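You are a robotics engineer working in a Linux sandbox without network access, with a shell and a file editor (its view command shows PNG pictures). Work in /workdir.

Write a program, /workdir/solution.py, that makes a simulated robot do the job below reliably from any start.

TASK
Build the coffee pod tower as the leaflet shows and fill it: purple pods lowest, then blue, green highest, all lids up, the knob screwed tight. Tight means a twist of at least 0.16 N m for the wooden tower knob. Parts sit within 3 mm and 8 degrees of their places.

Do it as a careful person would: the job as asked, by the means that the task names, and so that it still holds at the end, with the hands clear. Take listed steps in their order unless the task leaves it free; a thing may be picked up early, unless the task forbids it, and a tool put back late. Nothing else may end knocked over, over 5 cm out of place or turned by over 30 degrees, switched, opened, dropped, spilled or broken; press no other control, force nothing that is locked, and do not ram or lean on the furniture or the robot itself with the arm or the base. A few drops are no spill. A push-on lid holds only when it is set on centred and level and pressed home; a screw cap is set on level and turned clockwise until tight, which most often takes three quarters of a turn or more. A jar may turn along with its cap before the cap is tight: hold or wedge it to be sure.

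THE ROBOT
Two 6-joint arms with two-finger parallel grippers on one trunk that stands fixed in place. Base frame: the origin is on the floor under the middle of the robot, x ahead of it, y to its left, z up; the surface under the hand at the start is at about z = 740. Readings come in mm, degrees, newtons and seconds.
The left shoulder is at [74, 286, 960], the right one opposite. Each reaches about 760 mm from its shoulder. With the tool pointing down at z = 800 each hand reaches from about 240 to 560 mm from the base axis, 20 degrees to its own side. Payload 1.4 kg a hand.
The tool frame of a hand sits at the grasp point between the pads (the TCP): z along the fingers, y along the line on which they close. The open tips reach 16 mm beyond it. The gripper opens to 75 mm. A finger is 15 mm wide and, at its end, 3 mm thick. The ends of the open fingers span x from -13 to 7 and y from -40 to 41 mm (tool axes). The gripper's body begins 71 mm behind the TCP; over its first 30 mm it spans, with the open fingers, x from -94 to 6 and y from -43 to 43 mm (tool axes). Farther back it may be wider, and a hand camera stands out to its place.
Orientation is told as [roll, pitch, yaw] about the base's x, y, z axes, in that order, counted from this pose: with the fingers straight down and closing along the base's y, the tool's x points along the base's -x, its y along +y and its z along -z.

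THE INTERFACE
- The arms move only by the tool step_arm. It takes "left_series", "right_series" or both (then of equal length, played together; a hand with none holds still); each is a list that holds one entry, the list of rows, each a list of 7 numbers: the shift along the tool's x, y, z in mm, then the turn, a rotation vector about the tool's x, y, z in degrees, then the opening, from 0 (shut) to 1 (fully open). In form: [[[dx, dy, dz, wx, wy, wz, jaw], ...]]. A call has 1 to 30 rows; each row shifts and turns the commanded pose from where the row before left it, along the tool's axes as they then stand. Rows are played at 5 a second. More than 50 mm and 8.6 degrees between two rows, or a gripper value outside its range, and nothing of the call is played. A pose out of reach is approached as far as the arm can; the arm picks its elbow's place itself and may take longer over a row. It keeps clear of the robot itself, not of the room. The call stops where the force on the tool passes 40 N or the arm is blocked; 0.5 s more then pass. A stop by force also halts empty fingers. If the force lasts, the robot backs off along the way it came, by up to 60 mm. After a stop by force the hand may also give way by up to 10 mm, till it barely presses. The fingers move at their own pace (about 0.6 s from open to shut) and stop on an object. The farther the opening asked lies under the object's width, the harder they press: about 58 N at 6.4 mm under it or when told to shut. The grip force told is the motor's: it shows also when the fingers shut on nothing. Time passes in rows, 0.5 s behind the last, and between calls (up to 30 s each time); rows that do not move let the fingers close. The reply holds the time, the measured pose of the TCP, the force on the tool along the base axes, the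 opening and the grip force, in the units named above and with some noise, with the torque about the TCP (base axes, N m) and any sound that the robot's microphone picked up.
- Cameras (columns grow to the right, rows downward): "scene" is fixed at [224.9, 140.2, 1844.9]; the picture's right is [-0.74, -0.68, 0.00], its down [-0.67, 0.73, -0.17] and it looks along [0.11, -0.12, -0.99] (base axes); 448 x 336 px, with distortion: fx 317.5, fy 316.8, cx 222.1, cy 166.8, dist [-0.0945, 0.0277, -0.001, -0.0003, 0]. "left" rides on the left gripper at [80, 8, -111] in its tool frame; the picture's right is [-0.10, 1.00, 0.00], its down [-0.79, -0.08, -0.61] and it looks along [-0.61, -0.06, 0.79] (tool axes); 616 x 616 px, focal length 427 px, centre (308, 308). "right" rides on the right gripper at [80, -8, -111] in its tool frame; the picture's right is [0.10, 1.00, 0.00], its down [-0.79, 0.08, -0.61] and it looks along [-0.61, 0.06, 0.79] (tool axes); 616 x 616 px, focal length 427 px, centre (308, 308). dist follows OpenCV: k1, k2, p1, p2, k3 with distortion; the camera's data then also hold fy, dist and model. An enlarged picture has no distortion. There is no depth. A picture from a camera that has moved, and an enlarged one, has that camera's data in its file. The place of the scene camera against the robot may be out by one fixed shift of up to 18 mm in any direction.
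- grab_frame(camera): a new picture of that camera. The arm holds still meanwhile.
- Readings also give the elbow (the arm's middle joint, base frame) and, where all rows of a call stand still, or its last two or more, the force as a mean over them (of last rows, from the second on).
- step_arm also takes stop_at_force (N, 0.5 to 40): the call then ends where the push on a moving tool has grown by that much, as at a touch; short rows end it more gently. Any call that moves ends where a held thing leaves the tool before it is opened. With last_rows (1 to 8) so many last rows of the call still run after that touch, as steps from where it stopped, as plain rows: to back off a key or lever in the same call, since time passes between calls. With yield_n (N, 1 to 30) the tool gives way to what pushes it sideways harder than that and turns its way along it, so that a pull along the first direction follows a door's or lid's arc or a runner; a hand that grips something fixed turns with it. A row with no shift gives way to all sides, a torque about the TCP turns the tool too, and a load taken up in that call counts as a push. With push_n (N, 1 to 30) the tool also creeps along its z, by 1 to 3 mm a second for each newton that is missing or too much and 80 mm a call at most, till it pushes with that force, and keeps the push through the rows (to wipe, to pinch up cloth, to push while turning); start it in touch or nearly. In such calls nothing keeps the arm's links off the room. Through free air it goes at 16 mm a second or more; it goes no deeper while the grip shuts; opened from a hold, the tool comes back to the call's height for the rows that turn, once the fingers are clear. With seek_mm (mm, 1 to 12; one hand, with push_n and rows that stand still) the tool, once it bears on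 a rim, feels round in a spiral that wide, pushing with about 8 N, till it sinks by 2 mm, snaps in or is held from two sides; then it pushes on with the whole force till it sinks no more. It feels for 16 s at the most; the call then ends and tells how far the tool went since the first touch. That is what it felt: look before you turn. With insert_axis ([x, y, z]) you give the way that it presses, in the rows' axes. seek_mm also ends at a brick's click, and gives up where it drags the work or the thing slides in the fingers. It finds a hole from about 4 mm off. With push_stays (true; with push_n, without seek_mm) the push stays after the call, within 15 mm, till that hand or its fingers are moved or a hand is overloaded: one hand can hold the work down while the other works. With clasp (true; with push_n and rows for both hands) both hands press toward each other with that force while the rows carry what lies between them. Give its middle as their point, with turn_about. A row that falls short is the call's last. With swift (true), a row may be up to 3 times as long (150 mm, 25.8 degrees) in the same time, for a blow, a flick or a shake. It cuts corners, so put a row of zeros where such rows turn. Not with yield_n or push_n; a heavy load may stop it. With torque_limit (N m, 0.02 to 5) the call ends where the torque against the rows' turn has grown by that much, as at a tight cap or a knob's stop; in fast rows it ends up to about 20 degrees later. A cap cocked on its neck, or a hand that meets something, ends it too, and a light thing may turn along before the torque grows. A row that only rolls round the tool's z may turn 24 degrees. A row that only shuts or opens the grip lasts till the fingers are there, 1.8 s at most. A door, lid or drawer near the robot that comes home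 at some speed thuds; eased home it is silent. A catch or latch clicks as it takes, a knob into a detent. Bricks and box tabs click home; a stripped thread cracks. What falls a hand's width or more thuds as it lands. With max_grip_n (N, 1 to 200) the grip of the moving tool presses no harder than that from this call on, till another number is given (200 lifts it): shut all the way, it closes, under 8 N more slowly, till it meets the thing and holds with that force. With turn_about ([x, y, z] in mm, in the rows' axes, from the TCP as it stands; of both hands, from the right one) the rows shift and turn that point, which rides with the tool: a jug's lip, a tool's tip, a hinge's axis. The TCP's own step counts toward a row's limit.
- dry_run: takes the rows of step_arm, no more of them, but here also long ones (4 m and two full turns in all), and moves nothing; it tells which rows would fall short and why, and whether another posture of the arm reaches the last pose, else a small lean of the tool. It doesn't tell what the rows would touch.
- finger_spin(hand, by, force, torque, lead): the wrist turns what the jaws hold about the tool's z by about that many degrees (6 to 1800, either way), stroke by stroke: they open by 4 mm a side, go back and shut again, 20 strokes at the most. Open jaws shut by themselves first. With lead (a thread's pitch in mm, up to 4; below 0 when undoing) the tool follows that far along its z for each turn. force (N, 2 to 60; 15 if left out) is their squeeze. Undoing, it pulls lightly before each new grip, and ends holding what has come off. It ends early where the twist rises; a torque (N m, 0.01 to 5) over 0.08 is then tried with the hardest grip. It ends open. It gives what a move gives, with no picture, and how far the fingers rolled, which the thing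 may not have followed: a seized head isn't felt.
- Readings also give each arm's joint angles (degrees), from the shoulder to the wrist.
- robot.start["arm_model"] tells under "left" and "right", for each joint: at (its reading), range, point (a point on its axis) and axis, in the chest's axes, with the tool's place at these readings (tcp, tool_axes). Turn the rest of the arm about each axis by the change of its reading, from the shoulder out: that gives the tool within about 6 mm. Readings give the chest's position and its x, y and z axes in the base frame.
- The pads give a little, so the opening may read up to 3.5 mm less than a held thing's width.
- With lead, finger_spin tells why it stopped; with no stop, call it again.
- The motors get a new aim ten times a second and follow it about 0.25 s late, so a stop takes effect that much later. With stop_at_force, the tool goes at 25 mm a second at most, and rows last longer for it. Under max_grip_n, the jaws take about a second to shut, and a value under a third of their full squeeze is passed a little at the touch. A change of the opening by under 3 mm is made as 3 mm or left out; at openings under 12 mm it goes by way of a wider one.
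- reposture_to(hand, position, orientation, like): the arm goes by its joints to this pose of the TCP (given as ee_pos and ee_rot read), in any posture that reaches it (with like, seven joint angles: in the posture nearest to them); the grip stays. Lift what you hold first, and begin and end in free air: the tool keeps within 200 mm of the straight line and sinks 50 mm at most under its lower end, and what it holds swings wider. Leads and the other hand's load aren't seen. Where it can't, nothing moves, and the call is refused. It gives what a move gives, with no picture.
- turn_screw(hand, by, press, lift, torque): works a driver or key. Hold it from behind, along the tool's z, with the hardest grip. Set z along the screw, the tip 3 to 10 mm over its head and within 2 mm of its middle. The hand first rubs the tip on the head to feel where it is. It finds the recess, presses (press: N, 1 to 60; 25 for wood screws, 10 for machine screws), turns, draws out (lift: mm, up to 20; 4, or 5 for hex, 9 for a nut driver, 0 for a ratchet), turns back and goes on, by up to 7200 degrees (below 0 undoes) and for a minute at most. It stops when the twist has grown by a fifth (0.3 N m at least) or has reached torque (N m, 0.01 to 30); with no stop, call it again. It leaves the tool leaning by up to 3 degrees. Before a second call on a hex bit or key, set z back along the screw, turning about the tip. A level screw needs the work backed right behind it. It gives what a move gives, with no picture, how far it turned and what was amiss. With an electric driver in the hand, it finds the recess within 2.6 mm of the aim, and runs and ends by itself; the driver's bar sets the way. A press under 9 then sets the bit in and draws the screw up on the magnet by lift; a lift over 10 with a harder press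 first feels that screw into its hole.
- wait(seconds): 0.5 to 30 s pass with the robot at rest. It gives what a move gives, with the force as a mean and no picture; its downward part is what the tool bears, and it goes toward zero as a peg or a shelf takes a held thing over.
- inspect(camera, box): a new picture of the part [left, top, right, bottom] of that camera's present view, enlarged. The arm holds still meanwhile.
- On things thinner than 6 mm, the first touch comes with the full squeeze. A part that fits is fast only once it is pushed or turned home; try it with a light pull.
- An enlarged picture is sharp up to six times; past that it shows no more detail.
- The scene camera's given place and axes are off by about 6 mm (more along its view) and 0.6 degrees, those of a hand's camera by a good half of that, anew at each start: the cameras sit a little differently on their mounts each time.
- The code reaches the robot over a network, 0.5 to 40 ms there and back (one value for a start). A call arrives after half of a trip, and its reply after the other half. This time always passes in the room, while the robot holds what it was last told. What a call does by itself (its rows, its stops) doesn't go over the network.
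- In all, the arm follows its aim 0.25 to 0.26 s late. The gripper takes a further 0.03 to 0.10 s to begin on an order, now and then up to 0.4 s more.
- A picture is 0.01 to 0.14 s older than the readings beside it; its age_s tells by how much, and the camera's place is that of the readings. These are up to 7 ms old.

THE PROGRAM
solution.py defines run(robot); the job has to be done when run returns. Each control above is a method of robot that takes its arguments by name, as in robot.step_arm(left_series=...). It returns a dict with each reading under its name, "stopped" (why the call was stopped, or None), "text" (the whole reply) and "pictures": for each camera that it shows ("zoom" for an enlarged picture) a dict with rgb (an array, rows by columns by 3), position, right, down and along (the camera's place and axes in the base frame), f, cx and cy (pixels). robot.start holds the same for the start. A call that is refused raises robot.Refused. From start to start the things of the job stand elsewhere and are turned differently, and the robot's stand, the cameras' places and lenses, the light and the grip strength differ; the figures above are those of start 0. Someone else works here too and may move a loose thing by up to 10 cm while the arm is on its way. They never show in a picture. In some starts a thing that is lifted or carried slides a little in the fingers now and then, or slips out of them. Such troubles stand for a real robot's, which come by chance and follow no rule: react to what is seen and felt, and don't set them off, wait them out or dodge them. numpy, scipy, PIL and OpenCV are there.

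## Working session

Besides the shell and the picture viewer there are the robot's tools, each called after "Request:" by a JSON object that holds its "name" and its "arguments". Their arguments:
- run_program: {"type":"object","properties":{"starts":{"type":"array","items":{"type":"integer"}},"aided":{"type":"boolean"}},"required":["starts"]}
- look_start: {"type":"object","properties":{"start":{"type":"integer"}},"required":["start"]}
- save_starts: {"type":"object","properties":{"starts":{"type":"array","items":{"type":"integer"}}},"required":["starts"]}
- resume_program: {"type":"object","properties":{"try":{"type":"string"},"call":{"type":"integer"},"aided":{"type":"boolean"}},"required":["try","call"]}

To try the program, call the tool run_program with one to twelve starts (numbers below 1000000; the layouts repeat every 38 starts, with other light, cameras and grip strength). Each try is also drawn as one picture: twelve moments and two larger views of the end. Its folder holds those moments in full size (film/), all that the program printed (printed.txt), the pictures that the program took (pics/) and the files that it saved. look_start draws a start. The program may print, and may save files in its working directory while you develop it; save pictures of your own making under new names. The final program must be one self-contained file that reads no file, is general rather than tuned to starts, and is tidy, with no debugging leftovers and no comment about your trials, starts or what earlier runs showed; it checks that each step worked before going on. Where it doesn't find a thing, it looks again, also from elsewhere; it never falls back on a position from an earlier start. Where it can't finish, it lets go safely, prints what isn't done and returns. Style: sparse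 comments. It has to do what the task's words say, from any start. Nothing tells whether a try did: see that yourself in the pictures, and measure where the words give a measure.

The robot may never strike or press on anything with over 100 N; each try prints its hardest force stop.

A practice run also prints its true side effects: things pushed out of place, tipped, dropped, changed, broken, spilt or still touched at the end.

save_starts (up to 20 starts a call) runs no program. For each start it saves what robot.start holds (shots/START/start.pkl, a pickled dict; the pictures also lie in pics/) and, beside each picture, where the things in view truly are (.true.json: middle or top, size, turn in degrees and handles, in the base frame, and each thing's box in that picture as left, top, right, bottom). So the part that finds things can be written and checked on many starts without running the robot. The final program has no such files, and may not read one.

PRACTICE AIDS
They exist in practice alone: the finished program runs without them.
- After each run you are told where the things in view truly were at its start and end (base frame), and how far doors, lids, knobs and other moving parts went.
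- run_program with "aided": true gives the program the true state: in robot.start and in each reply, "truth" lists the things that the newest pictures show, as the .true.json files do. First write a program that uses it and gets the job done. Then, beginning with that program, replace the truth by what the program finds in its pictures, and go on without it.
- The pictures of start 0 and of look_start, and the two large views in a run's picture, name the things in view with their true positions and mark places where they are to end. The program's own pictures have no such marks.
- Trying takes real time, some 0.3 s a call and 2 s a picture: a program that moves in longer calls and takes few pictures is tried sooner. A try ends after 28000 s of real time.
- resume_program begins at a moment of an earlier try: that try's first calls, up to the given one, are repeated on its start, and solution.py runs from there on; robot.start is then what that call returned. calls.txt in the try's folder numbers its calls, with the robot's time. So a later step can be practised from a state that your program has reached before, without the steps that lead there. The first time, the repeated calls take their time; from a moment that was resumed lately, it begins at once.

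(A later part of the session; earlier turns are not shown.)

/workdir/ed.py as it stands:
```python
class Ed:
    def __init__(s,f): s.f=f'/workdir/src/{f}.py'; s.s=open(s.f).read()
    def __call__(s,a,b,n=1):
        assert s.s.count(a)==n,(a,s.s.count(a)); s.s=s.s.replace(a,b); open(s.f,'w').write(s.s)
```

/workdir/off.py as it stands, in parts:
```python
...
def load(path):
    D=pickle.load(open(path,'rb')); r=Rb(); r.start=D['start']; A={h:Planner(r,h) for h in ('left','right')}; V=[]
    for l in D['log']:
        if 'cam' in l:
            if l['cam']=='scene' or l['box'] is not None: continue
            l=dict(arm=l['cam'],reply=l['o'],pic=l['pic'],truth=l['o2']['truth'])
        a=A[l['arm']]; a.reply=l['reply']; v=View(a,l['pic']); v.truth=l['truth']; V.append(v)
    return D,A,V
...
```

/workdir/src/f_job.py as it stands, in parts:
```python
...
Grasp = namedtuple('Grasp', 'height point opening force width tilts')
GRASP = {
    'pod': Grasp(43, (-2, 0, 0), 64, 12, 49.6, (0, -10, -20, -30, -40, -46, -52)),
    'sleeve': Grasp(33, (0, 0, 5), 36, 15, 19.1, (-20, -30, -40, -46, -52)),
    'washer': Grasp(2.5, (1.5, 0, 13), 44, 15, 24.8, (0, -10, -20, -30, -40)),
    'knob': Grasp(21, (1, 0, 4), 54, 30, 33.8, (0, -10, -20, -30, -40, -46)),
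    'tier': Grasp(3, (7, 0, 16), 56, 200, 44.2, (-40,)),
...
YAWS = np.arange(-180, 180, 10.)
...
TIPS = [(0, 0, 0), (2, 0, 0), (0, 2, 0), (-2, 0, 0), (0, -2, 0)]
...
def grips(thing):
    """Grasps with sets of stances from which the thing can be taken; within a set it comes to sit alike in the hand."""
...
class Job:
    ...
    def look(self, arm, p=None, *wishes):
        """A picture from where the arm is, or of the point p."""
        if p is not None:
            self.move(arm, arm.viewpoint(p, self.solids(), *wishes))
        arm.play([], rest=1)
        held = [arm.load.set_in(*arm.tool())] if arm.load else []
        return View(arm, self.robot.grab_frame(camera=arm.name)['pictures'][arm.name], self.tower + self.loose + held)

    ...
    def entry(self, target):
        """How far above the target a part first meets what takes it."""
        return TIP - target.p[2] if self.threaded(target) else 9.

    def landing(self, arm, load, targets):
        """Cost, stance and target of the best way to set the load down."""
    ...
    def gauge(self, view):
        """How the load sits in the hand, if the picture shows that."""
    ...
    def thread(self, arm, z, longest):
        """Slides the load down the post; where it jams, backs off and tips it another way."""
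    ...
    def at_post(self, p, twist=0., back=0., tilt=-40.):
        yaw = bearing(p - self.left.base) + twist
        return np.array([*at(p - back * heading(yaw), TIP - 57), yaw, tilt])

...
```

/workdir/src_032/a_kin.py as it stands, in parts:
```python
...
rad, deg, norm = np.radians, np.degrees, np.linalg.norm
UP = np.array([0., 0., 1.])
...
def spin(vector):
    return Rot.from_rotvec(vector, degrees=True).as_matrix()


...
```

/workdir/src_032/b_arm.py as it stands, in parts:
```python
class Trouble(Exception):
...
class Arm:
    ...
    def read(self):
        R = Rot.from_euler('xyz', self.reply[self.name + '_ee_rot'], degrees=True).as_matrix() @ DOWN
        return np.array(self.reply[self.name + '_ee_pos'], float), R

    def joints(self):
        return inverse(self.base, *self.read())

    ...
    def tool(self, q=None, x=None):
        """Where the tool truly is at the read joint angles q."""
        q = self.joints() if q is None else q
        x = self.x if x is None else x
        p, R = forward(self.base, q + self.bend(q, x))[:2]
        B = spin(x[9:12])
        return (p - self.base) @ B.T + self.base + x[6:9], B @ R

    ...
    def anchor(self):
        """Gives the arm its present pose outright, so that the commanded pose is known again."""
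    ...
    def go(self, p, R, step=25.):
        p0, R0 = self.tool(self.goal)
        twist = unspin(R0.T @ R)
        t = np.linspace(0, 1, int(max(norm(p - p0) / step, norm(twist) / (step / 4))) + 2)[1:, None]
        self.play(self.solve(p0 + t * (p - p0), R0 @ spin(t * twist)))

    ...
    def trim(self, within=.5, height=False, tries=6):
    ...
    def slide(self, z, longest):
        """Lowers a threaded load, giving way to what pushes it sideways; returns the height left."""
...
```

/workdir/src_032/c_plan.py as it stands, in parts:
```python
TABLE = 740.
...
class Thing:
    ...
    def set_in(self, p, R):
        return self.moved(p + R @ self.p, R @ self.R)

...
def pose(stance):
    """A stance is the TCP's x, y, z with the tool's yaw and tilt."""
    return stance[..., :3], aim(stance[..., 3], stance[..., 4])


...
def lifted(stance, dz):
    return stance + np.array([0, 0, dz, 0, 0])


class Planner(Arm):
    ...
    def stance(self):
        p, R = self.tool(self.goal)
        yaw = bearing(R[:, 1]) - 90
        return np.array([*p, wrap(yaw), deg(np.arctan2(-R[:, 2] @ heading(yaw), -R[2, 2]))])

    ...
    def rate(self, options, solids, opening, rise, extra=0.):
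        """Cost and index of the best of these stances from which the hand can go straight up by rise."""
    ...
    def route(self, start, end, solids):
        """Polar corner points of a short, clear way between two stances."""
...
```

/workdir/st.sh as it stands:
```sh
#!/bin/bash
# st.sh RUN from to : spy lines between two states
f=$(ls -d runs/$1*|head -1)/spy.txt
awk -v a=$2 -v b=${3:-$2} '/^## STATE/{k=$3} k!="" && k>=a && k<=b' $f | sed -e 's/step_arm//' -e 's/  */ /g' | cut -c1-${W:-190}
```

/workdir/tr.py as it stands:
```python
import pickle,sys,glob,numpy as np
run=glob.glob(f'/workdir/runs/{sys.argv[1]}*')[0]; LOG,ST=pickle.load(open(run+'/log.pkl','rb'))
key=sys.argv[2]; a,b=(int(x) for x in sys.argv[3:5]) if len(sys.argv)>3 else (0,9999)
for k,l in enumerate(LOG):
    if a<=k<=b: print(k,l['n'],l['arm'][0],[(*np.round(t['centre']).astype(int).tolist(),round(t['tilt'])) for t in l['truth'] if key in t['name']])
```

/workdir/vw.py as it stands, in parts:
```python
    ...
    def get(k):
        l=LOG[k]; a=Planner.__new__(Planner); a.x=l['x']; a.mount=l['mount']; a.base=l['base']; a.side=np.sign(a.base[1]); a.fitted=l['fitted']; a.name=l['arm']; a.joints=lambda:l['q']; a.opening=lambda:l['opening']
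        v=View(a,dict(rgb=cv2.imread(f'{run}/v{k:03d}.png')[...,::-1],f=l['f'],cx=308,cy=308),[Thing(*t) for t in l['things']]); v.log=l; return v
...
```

```bash
cd /workdir && for d in runs/033_*; do echo $d; grep -E "^## (> add|< slide|! )" $d/spy.txt | awk '/> add/{n=$4" "$5} /< slide/{ if ($4>4) print "   ",n,$0} /^## !/{print "   ",n,$0}' | cut -c1-150 | uniq | head -24; done; python tr.py 033_start12 sleeve 104 110; grep -n "view 108" -A12 runs/033_start12/spy.txt | cut -c1-170
```

```text
runs/033_start10
     ## ! carry_foot Trouble('stopped in row 5 (left hand): the arm was blocked; the commanded pose is now the measured one')
    (purple pod) ## ! put Trouble('the purple pod cannot be set down')
    (purple pod) ## ! add Trouble('the purple pod cannot be set down')
    (sleeve)  ## ! sight Trouble('the post is not where it was')
    (sleeve)  ## ! exact Trouble('the post is not where it was')
    (sleeve)  ## ! put Trouble('the post is not where it was')
    (sleeve)  ## ! add Trouble('the post is not where it was')
    (sleeve)  ## ! sight Trouble('the post is not where it was')
    (sleeve)  ## ! exact Trouble('the post is not where it was')
    (sleeve)  ## ! put Trouble('the post is not where it was')
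    (sleeve)  ## ! add Trouble('the post is not where it was')
    (sleeve)  ## ! sight Trouble('the post is not where it was')
    (sleeve)  ## ! exact Trouble('the post is not where it was')
    (sleeve)  ## ! put Trouble('the post is not where it was')
    (sleeve)  ## ! add Trouble('the post is not where it was')
    (sleeve)  ## ! sight Trouble('the post is not where it was')
    (sleeve)  ## ! exact Trouble('the post is not where it was')
    (sleeve)  ## ! put Trouble('the post is not where it was')
    (sleeve)  ## ! add Trouble('the post is not where it was')
    (sleeve)  ## ! sight Trouble('the post is not where it was')
    (sleeve)  ## ! exact Trouble('the post is not where it was')
    (sleeve)  ## ! put Trouble('the post is not where it was')
    (sleeve)  ## ! add Trouble('the post is not where it was')
    (sleeve)  ## ! sight Trouble('the post is not where it was')
runs/033_start12
    (sleeve)  ## < slide 57.99
    (sleeve)  ## < slide 57.46
    (sleeve)  ## < slide 58.28
    (sleeve)  ## < slide 58.34
    (sleeve)  ## < slide 58.42
    (sleeve)  ## < slide 55.53
    (sleeve)  ## ! thread Trouble('the sleeve sticks on the post')
    (sleeve)  ## ! lower Trouble('the sleeve sticks on the post')
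    (sleeve)  ## ! put Trouble('the sleeve sticks on the post')
    (sleeve)  ## ! add Trouble('the sleeve sticks on the post')
    (sleeve)  ## ! put Trouble('the sleeve cannot be set down')
    (sleeve)  ## ! add Trouble('the sleeve cannot be set down')
runs/033_start14
    (sleeve)  ## ! put Trouble('the sleeve cannot be set down')
    (sleeve)  ## ! add Trouble('the sleeve cannot be set down')
runs/033_start15
    (purple pod) ## ! put Trouble('the purple pod cannot be set down')
    (purple pod) ## ! add Trouble('the purple pod cannot be set down')
    (sleeve)  ## ! sight Trouble('the post is not where it was')
    (sleeve)  ## ! exact Trouble('the post is not where it was')
    (sleeve)  ## ! put Trouble('the post is not where it was')
    (sleeve)  ## ! add Trouble('the post is not where it was')
    (sleeve)  ## ! put Trouble('the sleeve cannot be set down')
    (sleeve)  ## ! add Trouble('the sleeve cannot be set down')
    (sleeve)  ## ! put Trouble('the sleeve cannot be set down')
    (sleeve)  ## ! add Trouble('the sleeve cannot be set down')
runs/033_start16
    (sleeve)  ## ! sight Trouble('the post is not where it was')
    (sleeve)  ## ! exact Trouble('the post is not where it was')
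    (sleeve)  ## ! put Trouble('the post is not where it was')
    (sleeve)  ## ! add Trouble('the post is not where it was')
    (sleeve)  ## ! sight Trouble('the post is not where it was')
    (sleeve)  ## ! exact Trouble('the post is not where it was')
    (sleeve)  ## ! put Trouble('the post is not where it was')
    (sleeve)  ## ! add Trouble('the post is not where it was')
runs/033_start17
    (sleeve)  ## ! sight Trouble('the post is not where it was')
    (sleeve)  ## ! exact Trouble('the post is not where it was')
    (sleeve)  ## ! put Trouble('the post is not where it was')
    (sleeve)  ## ! add Trouble('the post is not where it was')
    (sleeve)  ## ! sight Trouble('the post is not where it was')
    (sleeve)  ## ! exact Trouble('the post is not where it was')
    (sleeve)  ## ! put Trouble('the post is not where it was')
    (sleeve)  ## ! add Trouble('the post is not where it was')
    (sleeve)  ## ! sight Trouble('stopped in row 5 (right hand): the held thing left the tool; the commanded pose is now the measured one')
    (sleeve)  ## ! exact Trouble('stopped in row 5 (right hand): the held thing left the tool; the commanded pose is now the measured one')
    (sleeve)  ## ! put Trouble('stopped in row 5 (right hand): the held thing left the tool; the commanded pose is now the measured one')
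    (sleeve)  ## ! add Trouble('stopped in row 5 (right hand): the held thing left the tool; the commanded pose is now the measured one')
    (sleeve)  ## ! sight Trouble('the post is not where it was')
    (sleeve)  ## ! exact Trouble('the post is not where it was')
    (sleeve)  ## ! put Trouble('the post is not where it was')
    (sleeve)  ## ! add Trouble('the post is not where it was')
    (sleeve)  ## ! sight Trouble('the post is not where it was')
    (sleeve)  ## ! exact Trouble('the post is not where it was')
    (sleeve)  ## ! put Trouble('the post is not where it was')
    (sleeve)  ## ! add Trouble('the post is not where it was')
    (sleeve)  ## ! sight Trouble('the post is not where it was')
    (sleeve)  ## ! exact Trouble('the post is not where it was')
    (sleeve)  ## ! put Trouble('the post is not where it was')
    (sleeve)  ## ! add Trouble('the post is not where it was')
runs/033_start18
     ## ! carry_foot Trouble('stopped in row 1 (left hand): the arm was blocked; the commanded pose is now the measured one')
     ## ! carry_foot Trouble('stopped in row 5 (left hand): the arm was blocked; the commanded pose is now the measured one')
    (tier)  ## ! sight Trouble('stopped in row 4 (left hand): the held thing left the tool; the commanded pose is now the measured one')
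    (tier)  ## ! exact Trouble('stopped in row 4 (left hand): the held thing left the tool; the commanded pose is now the measured one')
    (tier)  ## ! put Trouble('stopped in row 4 (left hand): the held thing left the tool; the commanded pose is now the measured one')
    (tier)  ## ! add Trouble('stopped in row 4 (left hand): the held thing left the tool; the commanded pose is now the measured one')
    (purple pod) ## ! take Trouble('the purple pod is not where it was')
    (purple pod) ## ! add Trouble('the purple pod is not where it was')
    (washer)  ## ! relay Trouble('there is no way to move a part that has to go')
    (washer)  ## ! add Trouble('there is no way to move a part that has to go')
    (washer)  ## ! relay Trouble('there is no way to move a part that has to go')
    (washer)  ## ! add Trouble('there is no way to move a part that has to go')
    (washer)  ## ! relay Trouble('there is no way to move a part that has to go')
    (washer)  ## ! add Trouble('there is no way to move a part that has to go')
    (washer)  ## ! relay Trouble('there is no way to move a part that has to go')
    (washer)  ## ! add Trouble('there is no way to move a part that has to go')
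    (washer)  ## ! relay Trouble('there is no way to move a part that has to go')
    (washer)  ## ! add Trouble('there is no way to move a part that has to go')
    (washer)  ## ! relay Trouble('there is no way to move a part that has to go')
    (washer)  ## ! add Trouble('there is no way to move a part that has to go')
    (washer)  ## ! relay Trouble('there is no way to move a part that has to go')
    (washer)  ## ! add Trouble('there is no way to move a part that has to go')
runs/033_start19
    (tier)  ## ! sight Trouble('stopped in row 3 (left hand): the held thing left the tool; the commanded pose is now the measured one')
    (tier)  ## ! exact Trouble('stopped in row 3 (left hand): the held thing left the tool; the commanded pose is now the measured one')
    (tier)  ## ! put Trouble('stopped in row 3 (left hand): the held thing left the tool; the commanded pose is now the measured one')
    (tier)  ## ! add Trouble('stopped in row 3 (left hand): the held thing left the tool; the commanded pose is now the measured one')
    (sleeve)  ## < slide 53.02
    (sleeve)  ## < slide 57.96
    (sleeve)  ## ! put Trouble('the sleeve cannot be set down')
    (sleeve)  ## ! add Trouble('the sleeve cannot be set down')
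104 889 l [(417, 247, 798, 0), (502, -167, 764, 0)]
105 905 l [(417, 247, 798, 0), (502, -167, 764, 0)]
106 909 l [(417, 247, 798, 0), (502, -167, 764, 0)]
107 913 l [(417, 247, 798, 0), (502, -167, 764, 0)]
108 991 l [(417, 247, 798, 0), (502, -167, 764, 0)]
109 994 l [(417, 247, 798, 0), (502, -167, 764, 0)]
110 997 l [(417, 247, 798, 0), (502, -167, 764, 0)]
1584:## view 108 [ -9.8 311.6 994.2   1.4 -10. ]
1585-##    follow <tier [414.1 247.6 817.1] lean 0.2 yaw 81.8> moved [ 0.2  0.2 -0.6] seen 0.61 share 0.72
1586-##    follow <blue pod [455.1 278.1 821.5] lean 0.2 yaw -0.3> moved [ 0.3  0.3 -0.2] seen 0.68 share 0.93
1587-##    follow <blue pod [444.1 207.5 821.8] lean 0.2 yaw -0.3> moved [-0.2 -0.3  0.1] seen 0.76 share 0.94
1588-##    follow <blue pod [374.8 218.  821.8] lean 0.1 yaw -0.3> moved [0.5 1.7 0.2] seen 0.90 share 0.97
1589-##    follow <blue pod [384.7 287.2 821.8] lean 0.1 yaw -0.3> moved [-0.1 -0.2  0.1] seen 0.90 share 0.95
1590-## STATE 31 tower 12 call 991 t 1095.9 cpu 128
1591-## > hunt (<sleeve [346.  436.2 742.7] lean 2.4 yaw 120.1>)
1592-992 step_arm l rows 8 [ 58.2 176.6  92.4  -3.3  11.9 -33.1] jaw 0.42  t 1098.3 F [-3.8, -1.3, -0.9] T -0.03 open 31.2 0.1 p [332.1 418.9 903.4] 
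1593-993 step_arm l rows 1 [0. 0. 0. 0. 0. 0.] jaw 0.42  t 1099.0 F [-1.5, -0.3, -0.3] T -0.02 open 31.2 0.1 p [332.5 419.  903.4] 
1594-994 grab_frame l rows 0  jaw 0.00 {'camera': 'left'}
1595-## view 109 [ 24.  298.4 905.9   1.5  -0. ]
1596-##    tumbled [(array([343.6, 433.1, 767.1]), 2, 0.64), (array([342.6, 432.5, 763.2]), 178, 0.61), (array([481.5, 343.3, 760.4]), 172, 0.42), (array([432. , 345.5, 7
```

```bash
cd /workdir && grep -n "slide 53.02" -B45 -A22 runs/033_start19/spy.txt | sed -e 's/step_arm//' -e 's/  */ /g' | cut -c1-170
```

```text
1205-787 r rows 1 [ 1.6 0.2 2.1 0. -0.4 -0. ] jaw 0.00 t 877.2 F [4.1, 4.1, 1.3] T 0.0 open 19.4 10.3 p [419. 137.3 987.1] 
1206-788 r rows 1 [ 1.8 -0. 1.9 0. -0. -0. ] jaw 0.00 t 878.0 F [0.4, 0.4, -0.9] T 0.0 open 19.4 10.3 p [419.1 137.6 986. ] 
1207-789 r rows 1 [ 1.7 -0. 1.8 0. -0. -0. ] jaw 0.00 t 878.7 F [0.6, 1.4, -1.1] T 0.05 open 19.4 10.1 p [418.4 137.3 981.9] 
1208-790 r rows 1 [ 1.5 -0.2 2.1 0.1 -0.2 0. ] jaw 0.00 t 879.4 F [0.1, 0.8, 0.9] T 0.0 open 19.4 9.7 p [419.2 137.7 979. ] 
1209-## < sink -1.50
1210-## > sink ([419.3 137.6 962.5], R, 3, 4)
1211-791 r rows 1 [ 2.1 -0. 2.1 0. -0.1 -0. ] jaw 0.00 t 880.1 F [0.4, 0.8, -0.3] T -0.02 open 19.4 10.4 p [419.3 137.8 977.1] 
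1212-792 r rows 1 [ 2.2 -0.1 2. 0. -0. -0. ] jaw 0.00 t 880.9 F [4.2, 5.0, 1.9] T 0.05 open 19.4 10.1 p [419.7 139.2 976. ] 
1213-793 r rows 1 [ 2.6 -0.3 1.6 0. 0.2 -0. ] jaw 0.00 t 881.6 F [-2.7, -2.7, -0.3] T 0.0 open 19.4 10.8 p [420.3 139.2 974.2] 
1214-794 r rows 1 [ 2.2 -0. 2. 0. 0.1 -0. ] jaw 0.00 t 882.3 F [2.9, 4.3, 0.9] T 0.01 open 19.4 10.5 p [420.3 139.9 973.8] 
1215-795 r rows 1 [-3.2 -0. -3.3 -0. 0. 0. ] jaw 0.00 t 883.0 F [-0.2, -1.0, -1.4] T 0.01 open 19.4 9.6 p [420.6 139. 974. ] 
1216-## < sink 11.24
1217-796 r rows 3 [-12.4 -2.8 -12.5 -0. -0. 0. ] jaw 0.00 t 884.1 F [-0.3, -1.5, -0.9] T -0.04 open 19.4 10.4 p [420.7 136.1 989.6] 
1218-## > sink ([421.4 135.8 980.5], R)
1219-797 r rows 1 [ 2.4 -0.4 2.6 0. 0.2 -0. ] jaw 0.00 t 884.8 F [0.9, 0.1, -0.6] T -0.04 open 19.4 10.5 p [421.3 135.5 989.5] 
1220-798 r rows 1 [ 2.5 0. 2.6 -0. 0. 0. ] jaw 0.00 t 885.6 F [0.9, 1.1, -0.5] T -0.03 open 19.4 10.2 p [420.6 134.9 986.1] 
1221-799 r rows 1 [ 1.7 0. 1.9 -0. 0. 0. ] jaw 0.00 t 886.3 F [1.0, 1.9, 1.8] T 0.03 open 19.4 10.2 p [420.1 135.5 983.3] 
1222-800 r rows 1 [ 1.3 -0.4 2.2 -0.1 0. 0.1] jaw 0.00 t 887.0 F [-2.0, -2.2, 0.1] T -0.02 open 19.4 10.4 p [420.9 134.8 982.1] 
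1223-801 r rows 1 [ 1.7 0. 1.9 0. 0. -0. ] jaw 0.00 t 887.7 F [0.1, 1.3, 0.3] T -0.03 open 19.4 10.2 p [421.4 134.7 980.9] 
1224-802 r rows 1 [-2.3 0. -2.4 -0. 0. 0. ] jaw 0.00 t 888.4 F [-3.1, -5.6, -2.6] T 0.01 open 19.4 10.2 p [421.2 135.4 981.6] 
1225-## < sink 0.37
1226-803 r rows 1 [-0.2 0. 0.1 0. 0. -0. ] jaw 0.00 t 889.2 F [-0.3, -1.7, -0.7] T -0.01 open 19.4 10.1 p [421.3 135.3 982. ] 
1227-804 r rows 1 [-0.2 0.1 0.1 0. 0.1 -0. ] jaw 0.00 t 889.9 F [-4.4, -5.0, -2.3] T 0.0 open 19.4 10.3 p [421.4 136.4 982.3] 
1228-805 r rows 1 [ 0.2 -0.2 -0.2 0.1 0.1 0. ] jaw 0.00 t 890.6 F [-1.4, -1.5, -1.3] T 0.01 open 19.4 10.7 p [421.5 135.6 982.5] 
1229-## > sink ([421.4 135.8 962.5], R, 3, 4)
1230-806 r rows 1 [2. 0.1 2.2 0. 0. 0. ] jaw 0.00 t 891.3 F [-1.5, -1.5, 0.6] T 0.01 open 19.4 10.6 p [421.6 135. 980.9] 
1231-807 r rows 1 [ 1.9 0.3 2.3 0. -0. -0. ] jaw 0.00 t 892.0 F [-2.8, -3.9, -1.1] T -0.01 open 19.4 10.1 p [420.4 135.8 977.9] 
1232-808 r rows 1 [ 1.8 -0.4 2.4 0. -0.1 0. ] jaw 0.00 t 892.8 F [-1.5, -0.9, -0.1] T 0.02 open 19.4 10.3 p [421.7 135.7 976. ] 
1233-809 r rows 1 [ 2.1 0.2 2.1 0. -0. -0. ] jaw 0.00 t 893.5 F [-0.2, 1.5, 0.9] T -0.01 open 19.4 9.8 p [422.4 137.1 974.4] 
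1234-810 r rows 1 [ 2.6 -0. 1.6 0. 0.2 -0. ] jaw 0.00 t 894.2 F [0.5, 0.8, 0.3] T 0.01 open 19.4 10.6 p [422.6 137.9 972. ] 
1235-811 r rows 1 [ 2.9 -0.2 1.3 0. 0.3 -0. ] jaw 0.00 t 894.9 F [0.2, 1.1, 0.7] T 0.04 open 19.4 11.0 p [422.8 137.6 967.9] 
1236-812 r rows 1 [ 2.5 -0. 1. 0. 0.3 -0. ] jaw 0.00 t 895.6 F [-3.9, -2.6, -0.9] T -0.02 open 19.4 10.2 p [422.1 137.8 965. ] 
1237-813 r rows 1 [ 2.4 -0.4 1.1 -0. 0.3 0.1] jaw 0.00 t 896.4 F [4.5, 5.5, 2.0] T -0.01 open 19.4 10.0 p [423.1 137.2 965.5] 
1238-814 r rows 1 [ 1.8 0. 1.7 0. 0.1 -0. ] jaw 0.00 t 897.1 F [-0.4, 0.3, -0.2] T -0.01 open 19.4 10.2 p [423.1 137.2 963.7] 
1239-815 r rows 1 [ 1.8 0. 1.7 0. 0.1 -0. ] jaw 0.00 t 897.8 F [0.2, 1.5, 0.0] T -0.01 open 19.4 10.1 p [423. 137.5 962.6] 
1240-816 r rows 1 [-2.5 -0. -2.8 -0. 0. 0. ] jaw 0.00 t 898.5 F [0.3, -0.1, -2.4] T -0.02 open 19.4 10.2 p [423. 137.3 962.9] 
1241-## < sink 0.10
1242-## > thread (right, 900.04, 12)
1243-## > slide (900.04, 12)
1244-817 r rows 2 [ 8.5 0.1 8.4 0. 0.2 -0. ] jaw 0.00 t 899.4 F [0.9, 1.6, 0.0] T -0.06 open 19.4 10.3 p [422.8 137.2 955.5] 
1245-818 r rows 1 [ 2.1 0.1 1.4 0. 0.3 -0. ] jaw 0.00 t 900.2 F [0.6, 0.7, 2.0] T -0.05 open 19.4 10.4 p [423. 137.2 954.2] 
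1246-819 r rows 1 [ 2.1 0.1 1.4 0. 0.2 -0. ] jaw 0.00 t 900.9 F [0.1, 1.2, 1.4] T 0.0 open 19.4 10.2 p [422.6 137.5 954.2] 
1247-820 r rows 1 [ 2.1 -0. 1.4 0. 0.2 -0. ] jaw 0.00 t 901.6 F [-3.5, -4.1, 0.4] T 0.02 open 19.4 9.7 p [421.2 138.5 952.5] 
1248-821 r rows 1 [ 1.8 0. 0.4 0. 0. -0. ] jaw 0.00 t 902.3 F [-0.5, 0.1, 1.1] T 0.03 open 19.4 10.3 p [422. 137.5 953.1] 
1249-822 r rows 1 [-4.8 -0. -5.6 -0. 0. 0. ] jaw 0.00 t 903.0 F [2.8, 2.7, -1.3] T 0.03 open 19.4 10.8 p [420.2 137.4 954. ] 
1250:## < slide 53.02
1251-823 r rows 1 [-5.2 -0. -6.2 -0. 0. 0. ] jaw 0.00 t 903.8 F [0.9, 0.4, -2.5] T 0.03 open 19.4 10.7 p [419.5 134.7 955. ] 
1252-## > slide (900.04, 12)
1253-824 r rows 2 [ 7.7 -0.2 9.3 0. -0.2 -0. ] jaw 0.00 t 904.7 F [0.5, 0.5, -0.5] T -0.01 open 19.4 10.2 p [420.7 135.8 947.1] 
1254-825 r rows 2 [ 8.1 -0.1 9. 0. -0. 0. ] jaw 0.00 t 905.6 F [-1.5, -2.6, 0.7] T -0.1 open 19.4 10.6 p [421.8 135. 939.5] 
1255-826 r rows 1 [ 1.8 0.3 1.7 -0. 0.1 -0. ] jaw 0.00 t 906.3 F [0.4, 0.1, -0.1] T -0.01 open 19.4 10.0 p [420.7 135.9 938.2] 
1256-827 r rows 1 [ 1.8 -0.2 1.7 0. 0.1 0. ] jaw 0.00 t 907.1 F [1.5, 0.5, 0.6] T -0.01 open 19.4 10.2 p [420.7 135.9 937.3] 
1257-828 r rows 1 [ 1.8 -0.2 1.7 0. 0.1 0. ] jaw 0.00 t 907.8 F [-0.9, -0.9, 0.2] T -0.06 open 19.4 10.3 p [421.5 135.3 933.8] 
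1258-829 r rows 1 [ 1.9 0.1 1.7 -0. 0.1 -0. ] jaw 0.00 t 908.5 F [1.3, 1.5, 1.2] T 0.0 open 19.4 10.0 p [421.1 135.7 930.2] 
1259-830 r rows 1 [ 1.9 -0. 1.7 -0. 0. -0. ] jaw 0.00 t 909.2 F [2.2, 4.0, 0.9] T -0.01 open 19.4 10.1 p [421.8 135.1 926.3] 
1260-831 r rows 1 [ 0.1 0.2 1.9 0. -0. -0. ] jaw 0.00 t 909.9 F [0.1, 0.5, 2.5] T -0.05 open 19.4 9.8 p [421.9 135. 923.1] 
1261-832 r rows 2 [ 6. 0.4 7.1 -0. -0.1 -0. ] jaw 0.00 t 910.9 F [0.5, 1.0, 0.8] T 0.02 open 19.4 9.9 p [421. 135.8 915.1] 
1262-833 r rows 1 [ 3.9 0. 4.7 -0. -0.1 -0. ] jaw 0.00 t 911.6 F [1.2, 1.3, 1.3] T 0.02 open 19.4 10.6 p [420.2 136.4 907.6] 
1263-834 r rows 1 [ 2. -0.3 2.4 0. -0.2 0. ] jaw 0.00 t 912.3 F [0.1, 0.1, 1.9] T 0.01 open 19.4 10.4 p [420.6 136.2 904.8] 
1264-835 r rows 1 [ 1.6 -0.2 2. 0. -0.2 0. ] jaw 0.00 t 913.0 F [0.4, 1.8, -0.1] T -0.02 open 19.4 9.8 p [421.2 135.4 902. ] 
1265-836 r rows 1 [ 1.6 0.1 2. 0. -0. -0. ] jaw 0.00 t 913.7 F [-1.0, -1.1, 0.8] T -0.02 open 19.4 9.9 p [421.3 135.5 898.7] 
1266-## < slide -1.33
1267-837 r rows 2 [0. 0. 0. 0. 0. 0.] jaw 0.48 t 914.9 F [-0.8, -0.1, -0.5] T 0.01 open 36.5 0.1 p [420.9 135.2 898.5] 
1268-838 r rows 6 [-87.1 -0.3 -99. -0. 0. 0. ] jaw 0.48 t 916.6 F [-3.9, -4.7, -3.7] T -0.01 open 36.5 0.0 p [ 416.3 128.8 1020.5] 
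1269-839 r rows 1 [-2.7 0.5 4.1 -0.1 -0.9 0.1] jaw 0.48 t 917.3 F [-4.9, -4.5, -2.7] T -0.03 open 36.5 0.1 p [ 419.9 132.2 1022.1] 
1270-840 r rows 1 [-0.1 0.8 2.8 -0.1 -0.2 -0.1] jaw 0.48 t 918.0 F [-0.6, -0.3, 0.0] T -0.03 open 36.5 0.1 p [ 419. 133.5 1022.1] 
1271-841 r rows 1 [ 0.1 -0. 2.6 -0.1 -0.2 -0.1] jaw 0.48 t 918.7 F [3.6, 4.7, 1.8] T -0.04 open 36.5 0.0 p [ 420.9 135.6 1018.3] 
1272-## STATE 19 tower 6 call 841 t 918.7 cpu 111
```

```bash
cd /workdir && rm -rf src_033 && cp -r src src_033 && cat > /tmp/e.py <<'EOF'
from ed import Ed
r=Ed('f_job')
r("(0, -10, -20, -30, -40, -46, -52)),\n    'sleeve': Grasp(33, (0, 0, 5), 36, 15, 19.1, (-20, -30, -40, -46, -52)),",
  "(0, -10, -20, -30, -40)),\n    'sleeve': Grasp(33, (0, 0, 5), 36, 15, 19.1, (-20, -30, -40)),")
r("24.8, (0, -10, -20, -30, -40)),","24.8, (0, -10, -20)),")
r("33.8, (0, -10, -20, -30, -40, -46)),","33.8, (0, -10, -20, -30)),")
r("# A fallen part is taken","# A part that is only shifted on the table may be taken with more tilts.\nTILTS = (20, 10, 0, -10, -20, -30, -40, -46, -52)\n# A fallen part is taken")
r("    ways = [(grasp, YAWS)]\n","    ways = [(grasp._replace(tilts=TILTS), YAWS)]\n")
r("""            for grasp, options in grips(thing):
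                p, R = pose(options)
""","""            for grasp, options in grips(thing):
                if targets and targets[0].p[2] > TABLE + 12 and options[0, 4] not in GRASP[thing.kind].tilts:
                    continue
                p, R = pose(options)
""")
r('''    def thread(self, arm, z, longest):
        """Slides the load down the post; where it jams, backs off and tips it another way."""
        R = arm.tool(arm.goal)[1]
        for tip in [None] + TIPS:
            if tip:
                p, axes = arm.tool(arm.goal)
                arm.go(p + (axes - spin(tip) @ R) @ arm.load.p + 8 * UP, spin(tip) @ R, 8)
            if arm.slide(z, longest) < 10:
                return
''','''    def thread(self, arm, z, longest):
        """Slides the load down the post to the height z; where it jams, backs off, rights it and tips it another way."""
        for tip in [None] + TIPS:
            if tip:
                arm.load = self.gauge(self.look(arm)) or arm.load
                p, R = arm.tool()
                held = arm.load.set_in(p, R)
                R = spin(tip + deg(np.cross(held.R[:, 2], UP))) @ R
                arm.go(held.p + 8 * UP - R @ arm.load.p, R, 8)
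                arm.trim(.6, tries=3)
            if arm.slide(z - arm.tool(arm.goal)[1][2] @ arm.load.p, longest) < 10:
                return
''')
r("""        if kind in ('tier', 'sleeve', 'washer'):
            self.thread(arm, p[2] - .5 + (kind == 'sleeve') * max(entry - 96, 0), 6 if kind == 'washer' else 12)
""","""        if kind in ('tier', 'sleeve', 'washer'):
            self.thread(arm, (p + R @ arm.load.p)[2] - .5 + (kind == 'sleeve') * max(entry - 96, 0), 6 if kind == 'washer' else 12)
""")
r("""            arm.trim(2, True, 3)
            lag = arm.lag
            for part in np.linspace(.8, 0, 5):
                arm.lag = lag * min(2 * part, 1)
                arm.go(*pose(lifted(self.at_post(self.site), max(70 * part - 35, 0))), 3)
""","""            lag = arm.lag
            # The arm may count as blocked when the foot lands.
            with suppress(Trouble):
                for part in np.linspace(.8, 0, 5):
                    arm.lag = lag * min(2 * part, 1)
                    arm.go(*pose(lifted(self.at_post(self.site), max(70 * part - 35, 0))), 3)
""")
r=Ed('b_arm')
r("and pushed < 6:","and pushed < 9:")
EOF
python /tmp/e.py; W=200 ./st.sh 033_start18 0 2 | grep -v "follow" | head -90
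```

```text
## STATE 0 tower 0 call 115 t 207.2 cpu 75
116 l rows 30 [ 298.9 -79.4 -194.1 24.7 -13.3 137.6] jaw 1.00 t 220.9 F [0.8, -0.2, 1.5] T 0.01 open 74.9 0.1 p [349.4 142.9 978.3] 
117 l rows 10 [ 55.7 -37.2 69.1 6.8 -2.1 17.5] jaw 1.00 t 223.4 F [1.6, 0.0, 1.4] T -0.02 open 74.9 0.1 p [317.6 117.4 896.4] 
118 l rows 1 [0. 0. 0. 0. 0. 0.] jaw 1.00 t 224.1 F [0.8, -0.5, -0.5] T 0.03 open 74.9 0.0 p [317.7 117.5 896.5] 
119 grab_frame l rows 0 jaw 0.00 {'camera': 'left'}
## view 36 [-35.8 316.6 895.5 2. -20. ]
## > carry_foot (<foot [378.3 87. 740.8] lean 0.0 yaw -0.2>)
120 l rows 2 [0. 0. 0. 0. 0. 0.] jaw 0.59 {'max_grip_n': 200} t 225.6 F [0.0, 0.4, 0.0] T 0.04 open 43.9 0.0 p [316.9 118. 895.6] 
121 l rows 2 [ -1.8 11.7 -11.2 0. -5. -0. ] jaw 0.59 t 226.5 F [0.4, -0.4, -0.1] T 0.03 open 43.9 0.1 p [320.2 128.4 902.4] 
122 l rows 1 [0. 0. 0. 0. 0. 0.] jaw 0.59 t 227.2 F [-0.2, -0.2, 0.7] T 0.03 open 43.9 0.1 p [320.2 128.4 902.4] 
123 grab_frame l rows 0 jaw 0.00 {'camera': 'left'}
## view 37 [-33.8 313.1 905. 0. -25. ]
124 l rows 6 [-34.1 0. 18.3 0.5 -15.2 -0.4] jaw 0.59 t 229.3 F [1.9, -1.9, 0.3] T -0.04 open 43.9 0.0 p [354.2 105.4 904. ] 
125 l rows 3 [-21.5 -1.2 20.9 0. -0. 0. ] jaw 0.59 t 230.4 F [-1.4, 1.1, -0.7] T -0.02 open 43.9 0.2 p [378.9 89.9 902.7] 
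126 l rows 1 [-0.4 -0.5 0.3 -0. -0.2 -0.1] jaw 0.59 t 231.2 F [-1.4, 1.7, 0.3] T -0.01 open 43.9 0.1 p [380.1 88.4 903.2] 
127 l rows 1 [ 0.4 -0.1 -0.4 -0.1 -0.1 -0.1] jaw 0.59 t 231.9 F [0.2, -0.6, -0.7] T 0.01 open 43.9 0.1 p [380.3 87.8 902.9] 
128 l rows 1 [ 0.6 0.2 -0.5 0. 0.1 0. ] jaw 0.59 t 232.6 F [-1.2, -1.0, -0.7] T 0.03 open 43.9 0.1 p [380.3 89.3 901.7] 
129 l rows 1 [ 0.3 -0.6 -0.2 0.1 0. 0.1] jaw 0.59 t 233.3 F [1.2, -0.9, 0.3] T 0.02 open 43.9 0.2 p [379.3 88. 902.3] 
130 l rows 2 [0. 0. 0. 0. 0. 0.] jaw 0.00 {'max_grip_n': 200} t 234.6 F [1.3, -0.5, -0.1] T 0.02 open 13.7 58.7 p [378.4 87.2 902.1] 
131 l rows 2 [0. 0. 0. 0. 0. 0.] jaw 0.00 {'max_grip_n': 200} t 235.6 F [1.0, -0.7, 0.0] T 0.01 open 13.7 58.0 p [378.4 87.2 902.1] 
132 l rows 5 [-24.5 -0.8 -24.3 -0. 0. 0. ] jaw 0.00 t 237.1 F [1.8, -1.8, -9.9] T -0.03 open 13.4 58.2 p [362.6 98.9 905.3] 
133 l rows 1 [-21.1 -0.4 -8.8 0.1 -3.4 -0.3] jaw 0.00 t 237.8 F [-2.4, 1.5, -14.3] T -0.03 open 13.2 58.3 p [356.6 102.7 907.5] 
134 l rows 1 [-23.8 -0.6 -6.2 0.1 -4.5 -0.3] jaw 0.00 t 238.5 F [3.0, -2.2, -13.7] T -0.05 open 13.2 57.9 p [362. 100.8 920.7] 
135 l rows 1 [-16.5 -1.2 -1.6 0.3 -3.4 0.1] jaw 0.00 t 239.2 F [1.4, -0.8, -13.8] T -0.01 open 13.2 58.1 p [366.2 97.5 927. ] 
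136 l rows 1 [-11.7 -0.6 -0.2 0.3 -2.3 0.1] jaw 0.00 t 240.0 F [-0.2, 0.2, -13.7] T -0.01 open 13.2 57.8 p [370.5 94.5 930.8] 
137 l rows 4 [-22.2 20.8 19.7 -2.2 -1.6 -1.3] jaw 0.00 t 241.3 F [-0.2, 0.3, -11.7] T -0.01 open 13.2 58.1 p [404.1 95.8 935.5] 
138 l rows 1 [-4.5 -0.4 0.9 0.1 -0.7 0. ] jaw 0.00 t 242.0 F [-4.0, 2.0, -14.4] T 0.0 open 13.2 58.1 p [406.5 93.7 936.5] 
139 l rows 1 [-3. 0.1 -0.1 0. -0.6 0. ] jaw 0.00 t 242.7 F [-2.8, 1.9, -14.9] T 0.0 open 13.2 58.2 p [407.3 93.7 937.2] 
140 l rows 1 [-2.4 -0.1 -0.1 0.1 -0.6 0. ] jaw 0.00 t 243.9 F [0.6, 0.6, -11.2] T 0.02 open 12.5 57.9 p [385. 106. 905.9] ['stopped in row 1 (left hand): the arm was blocked; the commanded pose is now
141 l rows 2 [0. 0. 0. 0. 0. 0.] jaw 0.59 t 245.1 F [-0.1, -0.1, -0.7] T 0.02 open 44.4 0.1 p [405.5 93.8 933. ] 
142 l rows 3 [-0.3 -0. -2.2 0.3 -9. 0.2] jaw 0.59 t 246.2 F [3.4, -2.3, 0.3] T -0.07 open 44.4 0.1 p [409.3 92.2 938.4] 
143 l rows 5 [ 56.7 3.1 -38.4 -0.7 15.3 0.2] jaw 0.59 t 247.7 F [-1.0, 2.4, -1.2] T -0.06 open 44.4 0.0 p [350.3 126.9 926.5] 
## ! carry_foot Trouble('stopped in row 1 (left hand): the arm was blocked; the commanded pose is now the measured one')
## STATE 1 tower 0 call 143 t 247.7 cpu 76
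144 l rows 4 [-18.8 -11.6 -43.2 -0.5 15.2 0.2] jaw 0.59 t 249.1 F [-2.2, 2.3, -1.8] T -0.09 open 44.4 0.2 p [337.1 123.9 980.2] 
145 l rows 1 [0. 0. 0. 0. 0. 0.] jaw 0.59 t 249.8 F [0.1, 0.3, -1.0] T -0.02 open 44.4 0.0 p [337.1 123.8 980.2] 
146 grab_frame l rows 0 jaw 0.00 {'camera': 'left'}
## view 38 [-32.8 308.4 956.9 2. -10. ]
## > carry_foot (<foot [378.8 106.7 741.4] lean 0.1 yaw -0.2>)
147 l rows 2 [0. 0. 0. 0. 0. 0.] jaw 0.59 {'max_grip_n': 200} t 251.1 F [-0.5, 1.0, -0.7] T 0.02 open 44.4 0.1 p [337.1 123.8 980.3] 
148 l rows 4 [ 20.4 9.4 42.9 0.7 -15.2 0.2] jaw 0.59 t 252.5 F [2.3, -2.4, -0.3] T 0.08 open 44.4 0.1 p [346.2 129.2 926.3] 
149 l rows 1 [0. 0. 0. 0. 0. 0.] jaw 0.59 t 253.2 F [0.3, -1.1, 0.1] T 0.02 open 44.4 0.1 p [345.6 129.4 925.3] 
150 grab_frame l rows 0 jaw 0.00 {'camera': 'left'}
## view 39 [-31.2 303. 905. 0. -25. ]
151 l rows 6 [-34. -0.5 18.3 0.5 -15.2 -0.4] jaw 0.59 t 255.3 F [-0.3, 0.3, -0.2] T -0.01 open 44.4 0.1 p [379.2 109.9 933.2] 
152 l rows 1 [22.4 0.1 -1. 0.2 4.6 -0.1] jaw 0.59 t 256.1 F [-2.4, 0.3, 0.2] T -0.02 open 44.4 0.0 p [367.7 114.8 921. ] 
153 l rows 1 [12.7 0.7 0. -0.1 2.7 -0. ] jaw 0.59 t 256.8 F [-0.4, 1.0, 0.1] T -0.01 open 44.4 0.0 p [360.8 119.2 912.8] 
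154 l rows 1 [ 6.3 0.2 0.1 -0. 1.3 0. ] jaw 0.59 t 257.6 F [0.3, 0.1, 0.7] T 0.02 open 44.4 0.0 p [355.8 122.1 906.9] 
155 l rows 3 [-24.1 -1.2 17.8 0. -0. 0. ] jaw 0.59 t 258.7 F [-1.0, 0.8, 0.0] T -0.03 open 44.4 0.0 p [379.6 107.6 908.8] 
156 l rows 2 [0. 0. 0. 0. 0. 0.] jaw 0.00 {'max_grip_n': 200} t 259.8 F [-1.7, 0.1, 1.1] T 0.17 open 11.5 58.2 p [379.4 106.6 908.9] 
157 l rows 2 [0. 0. 0. 0. 0. 0.] jaw 0.00 {'max_grip_n': 200} t 260.7 F [-1.8, 0.6, 1.3] T 0.2 open 11.5 58.0 p [379.4 106.6 908.9] 
158 l rows 5 [-21.5 -0.8 -26.8 0. 0. -0. ] jaw 0.00 t 262.2 F [1.5, -1.9, -11.8] T 0.0 open 9.8 57.7 p [365.9 115.4 912.9] 
159 l rows 1 [-15.6 -0.3 -7. 0. -2.5 -0. ] jaw 0.00 t 263.0 F [2.4, -3.1, -14.9] T -0.05 open 9.8 58.0 p [361. 117.1 915.8] 
160 l rows 1 [-17.2 0.1 -4.2 -0.2 -3.2 0. ] jaw 0.00 t 263.7 F [1.4, -2.0, -16.6] T 0.0 open 9.8 57.9 p [361.6 117.9 921. ] 
161 l rows 1 [-15.6 -0.4 -1.8 -0.1 -3. -0.1] jaw 0.00 t 264.4 F [-3.3, 1.7, -15.3] T -0.03 open 9.8 58.3 p [364.3 117.9 926.9] 
162 l rows 1 [-12.5 -1. 0.3 0.2 -2.5 0. ] jaw 0.00 t 265.1 F [3.1, -2.3, -12.5] T -0.05 open 9.8 58.1 p [368.3 116.1 931.3] 
163 l rows 4 [-31.7 -0.2 26.1 0.1 -1.7 -0.2] jaw 0.00 t 266.4 F [-2.9, 2.8, -14.4] T 0.0 open 9.8 58.3 p [402. 97.6 938.1] 
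164 l rows 1 [-4.6 -0.6 2.5 0.2 -1.2 -0.1] jaw 0.00 t 267.2 F [-3.9, 2.5, -14.5] T -0.04 open 9.8 58.2 p [404.3 95.7 939.1] 
165 l rows 1 [-3.1 -0.3 1.7 0.2 -1.1 -0.2] jaw 0.00 t 267.9 F [1.8, -1.3, -12.8] T 0.03 open 9.8 58.2 p [408. 93.1 939.8] 
166 l rows 1 [-1. 0.1 0.5 0.2 -0.4 -0.1] jaw 0.00 t 268.6 F [0.5, -0.3, -11.9] T -0.01 open 9.8 58.1 p [409. 93.3 939.3] 
167 l rows 5 [10.6 0.5 9.2 0. -0. -0. ] jaw 0.00 t 270.1 F [-0.4, -0.3, -11.8] T 0.01 open 9.8 58.1 p [409.3 93.8 926.6] 
168 l rows 5 [10.6 0.5 9.2 0. -0. -0. ] jaw 0.00 t 272.1 F [1.3, -1.5, -1.7] T 0.05 open 9.8 58.0 p [408.9 92.9 912. ] ['stopped in row 5 (left hand): the arm was blocked; the commanded pose is now th
169 l rows 2 [0. 0. 0. 0. 0. 0.] jaw 0.59 t 273.3 F [0.0, -0.2, -0.5] T 0.0 open 43.7 0.0 p [409.2 93. 912.3] 
170 l rows 1 [ 4.7 0.1 4.6 0. -1.1 0.2] jaw 0.59 t 274.0 F [0.6, 0.5, 0.1] T 0.05 open 43.7 0.1 p [411.2 92.6 907.3] 
171 l rows 5 [ 56.7 3.1 -38.4 -0.7 15.3 0.2] jaw 0.59 t 275.5 F [-2.0, 1.8, -1.5] T -0.02 open 43.7 0.1 p [351.1 126.4 905.3] 
## ! carry_foot Trouble('stopped in row 5 (left hand): the arm was blocked; the commanded pose is now the measured one')
## STATE 2 tower 0 call 171 t 275.5 cpu 77
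172 l rows 4 [-18.9 -11.5 -43.2 -0.5 15.2 0.2] jaw 0.59 t 276.9 F [-1.2, 1.2, -0.7] T -0.05 open 43.7 0.1 p [345.3 119. 960. ] 
173 l rows 1 [0. 0. 0. 0. 0. 0.] jaw 0.59 t 277.6 F [-1.5, 0.5, -0.4] T -0.01 open 43.7 0.0 p [345.3 119. 960. ] 
174 grab_frame l rows 0 jaw 0.00 {'camera': 'left'}
## view 40 [-32.5 335.6 956.9 1.8 -10. ]
## > feel_post (<foot [414.1 86.8 741.2] lean 0.1 yaw -0.2>)
175 l rows 2 [0. 0. 0. 0. 0. 0.] jaw 0.59 {'max_grip_n': 200} t 279.0 F [-0.2, 0.9, -0.8] T -0.03 open 43.7 0.0 p [345.4 119. 960. ] 
176 l rows 4 [ 8. 8.8 47.1 0.7 -15.2 0.2] jaw 0.59 t 280.3 F [1.5, -1.6, 0.1] T 0.03 open 43.7 0.1 p [356.6 122.8 904.8] 
177 l rows 1 [0. 0. 0. 0. 0. 0.] jaw 0.59 t 281.1 F [0.8, -1.7, -0.2] T 0.0 open 43.7 0.1 p [356.6 122.8 904.8] 
178 grab_frame l rows 0 jaw 0.00 {'camera': 'left'}
## view 41 [-31.1 343.4 905. 0. -25. ]
179 l rows 6 [-34.1 -0.2 18.3 0.5 -15.2 -0.4] jaw 0.59 t 283.2 F [-0.6, 0.8, 0.6] T 0.02 open 43.7 0.1 p [391.5 104. 906.4] 
180 l rows 1 [ 1.4 -0.8 -0.2 0.2 0.1 -0. ] jaw 0.59 t 284.0 F [1.3, -0.5, -0.6] T -0.03 open 43.7 0.1 p [390.4 104.4 905.3] 
181 l rows 3 [-21.6 -1.2 20.8 0. -0. -0. ] jaw 0.59 t 285.1 F [-2.8, 1.8, 0.2] T -0.03 open 43.7 0.2 p [415.2 88.5 909. ] 
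182 l rows 10 [ 2.4 1.1 0.9 21. 1.2 25.7] jaw 0.59 t 287.6 F [0.4, -0.6, -0.2] T 0.08 open 43.7 0.1 p [415.9 87.1 908.9] 
183 l rows 1 [ 0.7 -0.2 -0.4 0.3 0.5 -0.2] jaw 0.59 t 288.3 F [-0.6, -0.9, 0.1] T 0.05 open 43.7 0.1 p [415.2 87.6 908.7] 
184 l rows 2 [0. 0. 0. 0. 0. 0.] jaw 0.00 {'max_grip_n': 15} t 291.3 F [0.1, 0.1, 0.0] T 0.02 open 13.7 16.7 p [414.3 87.8 907.6] 
185 l rows 2 [0. 0. 0. 0. 0. 0.] jaw 0.00 {'max_grip_n': 15} t 292.2 F [-0.2, -0.2, 0.3] T 0.01 open 13.7 16.4 p [414.3 87.8 907.6] 
186 l rows 2 [0. 0. 0. 0. 0. 0.] jaw 0.40 t 293.3 F [-0.4, 0.8, 0.6] T 0.01 open 29.8 0.1 p [414.5 88.1 907.7] 
187 l rows 7 [ -1.9 -0.6 -0.6 -14.1 -0.8 -17.1] jaw 0.40 t 295.2 F [0.0, 1.1, -0.3] T -0.02 open 29.8 0.1 p [415.3 88.1 905.2] 
188 l rows 2 [0. 0. 0. 0. 0. 0.] jaw 0.00 {'max_grip_n': 15} t 297.3 F [0.5, -1.5, 0.8] T 0.04 open 11.5 22.7 p [414.4 87.3 906. ] 
189 l rows 2 [0. 0. 0. 0. 0. 0.] jaw 0.00 {'max_grip_n': 15} t 298.3 F [-0.4, 0.6, 0.4] T 0.07 open 11.5 22.8 p [414.4 87.3 906. ] 
190 l rows 2 [0. 0. 0. 0. 0. 0.] jaw 0.40 t 299.4 F [-0.6, 0.3, 0.1] T 0.01 open 29.5 0.1 p [414.3 87.3 906. ] 
191 l rows 7 [ -0.7 -0.7 0.3 -14. -0.7 -17.1] jaw 0.40 t 301.3 F [-0.1, -0.4, -1.0] T -0.06 open 29.5 0.1 p [415.3 88.8 905.8] 
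```

```bash
cd /workdir && cat > /tmp/e.py <<'EOF'
from ed import Ed
r=Ed('b_arm')
r("""        self.load = None
        self.fitted = False
""","""        self.load = None
        self.fitted = self.adrift = False
""")
r("""            if why:
                self.anchor()
                raise Trouble(why)
""","""            if why:
                self.anchor('commanded pose is now the measured' in self.reply['text'])
                raise Trouble(why)
""")
r('''    def anchor(self):
        """Gives the arm its present pose outright, so that the commanded pose is known again."""
        self.sent, self.goal, self.lag = self.read(), self.joints(), np.zeros(6)
        if 'commanded pose is now the measured' in self.reply.get('text', ''):
            return
''','''    def anchor(self, later=False):
        """Gives the arm its present pose outright, so that the commanded pose is known again."""
        self.sent, self.goal, self.lag, self.adrift = self.read(), self.joints(), np.zeros(6), later
        if later:
            return
''')
r=Ed('c_plan')
r("""        way = self.route(self.stance(), stance, solids)
""","""        if self.adrift:
            self.anchor()
        way = self.route(self.stance(), stance, solids)
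""")
r("def rate(self, options, solids, opening, rise, extra=0.):","def rate(self, options, solids, opening, rise, extra=0., least=3.):")
r("np.where(room > 3, 20 / np.clip(room, 3, 20), np.inf)","np.where(room > least, 20 / np.clip(room, least, 20), np.inf)")
r=Ed('f_job')
r("def landing(self, arm, load, targets):","def landing(self, arm, load, targets, least=3.):")
r("self.entry(target) - short + 22)","self.entry(target) - short + 22, 0, least)")
r("cost, stance, target = self.landing(arm, arm.load, targets)","cost, stance, target = self.landing(arm, arm.load, targets, 1.2)")
r("arm.trim(4, True, 4)","arm.trim(6, True, 4)")
r=Ed('dbg')
r("a = Planner.__new__(Planner); a.__dict__.update(d);","a = Planner.__new__(Planner); a.adrift = False; a.__dict__.update(d);")
EOF
python /tmp/e.py; cat vw.py | head -60; grep -h "cannot be set down" -B12 runs/033_start14/spy.txt | grep -E "take|put" | cut -c1-220
```

```text
from off import *
def views(run):
    run=glob.glob(f'/workdir/runs/{run}*')[0]; LOG,ST=pickle.load(open(run+'/log.pkl','rb'))
    def get(k):
        l=LOG[k]; a=Planner.__new__(Planner); a.x=l['x']; a.mount=l['mount']; a.base=l['base']; a.side=np.sign(a.base[1]); a.fitted=l['fitted']; a.name=l['arm']; a.joints=lambda:l['q']; a.opening=lambda:l['opening']
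        v=View(a,dict(rgb=cv2.imread(f'{run}/v{k:03d}.png')[...,::-1],f=l['f'],cx=308,cy=308),[Thing(*t) for t in l['things']]); v.log=l; return v
    return get,LOG,ST
def job(run,k):
    """An offline Job at a saved state; arms move in thought only."""
    import re
    d=glob.glob(f'/workdir/runs/{run}*')[0]; st=pickle.load(open(d+'/log.pkl','rb'))[1][k]; J=Job.__new__(Job); J.arms=[]
    for dd in st['arms']:
        a=Planner.__new__(Planner); a.__dict__.update(dd); a.load=None; a.reply={a.name+'_opening':75*a.jaw}; J.arms.append(a)
    J.left,J.right=J.arms; J.loose,J.tower,J.unseen,J.ghosts=[Thing(*t) for t in st['loose']],[Thing(*t) for t in st['tower']],[Thing(*t) for t in st.get('unseen',[])],[]
    J.site,Planner.rear,J.rng=st['site'],st['rear'],np.random.default_rng(0); J.ground=g=Ground.__new__(Ground); g.__dict__.update(st['ground']); J.out=[a for a in J.arms if a.name in st['out']]
    n=np.int32((AREA[1]-AREA[0])/4)[::-1]; g.points=at(AREA[0],TABLE+2)+4*np.stack([*np.indices(n)[::-1],np.zeros(n)],-1)
    for a,l in zip(J.arms,st['loads']): a.load=l and Thing(*l)
    return J
if __name__=='__main__':
    get,LOG,ST=views(sys.argv[1]); ims=[]; ks=list(map(int,sys.argv[2:])); sc=1.5 if len(ks)<=4 else 1
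    for k in ks:
        v=get(k); F=v.log['fits']
        im=draw(v,[Thing(*f[1]) for f in F[-25:] if f[3]>.5],sc,col=(0,255,0)); draw(v,[Thing(*f[1]) for f in F[-25:] if f[3]<=.5],sc,im=im); ims.append(im)
    mont(ims,'/workdir/view/m.png',2 if len(ks)<=4 else 3,1,labels=ks)
## > put (right, (<sleeve [415.2 194.4 902. ] lean 0.0 yaw 75.3>), True)
## ! put Trouble('the sleeve cannot be set down')
```

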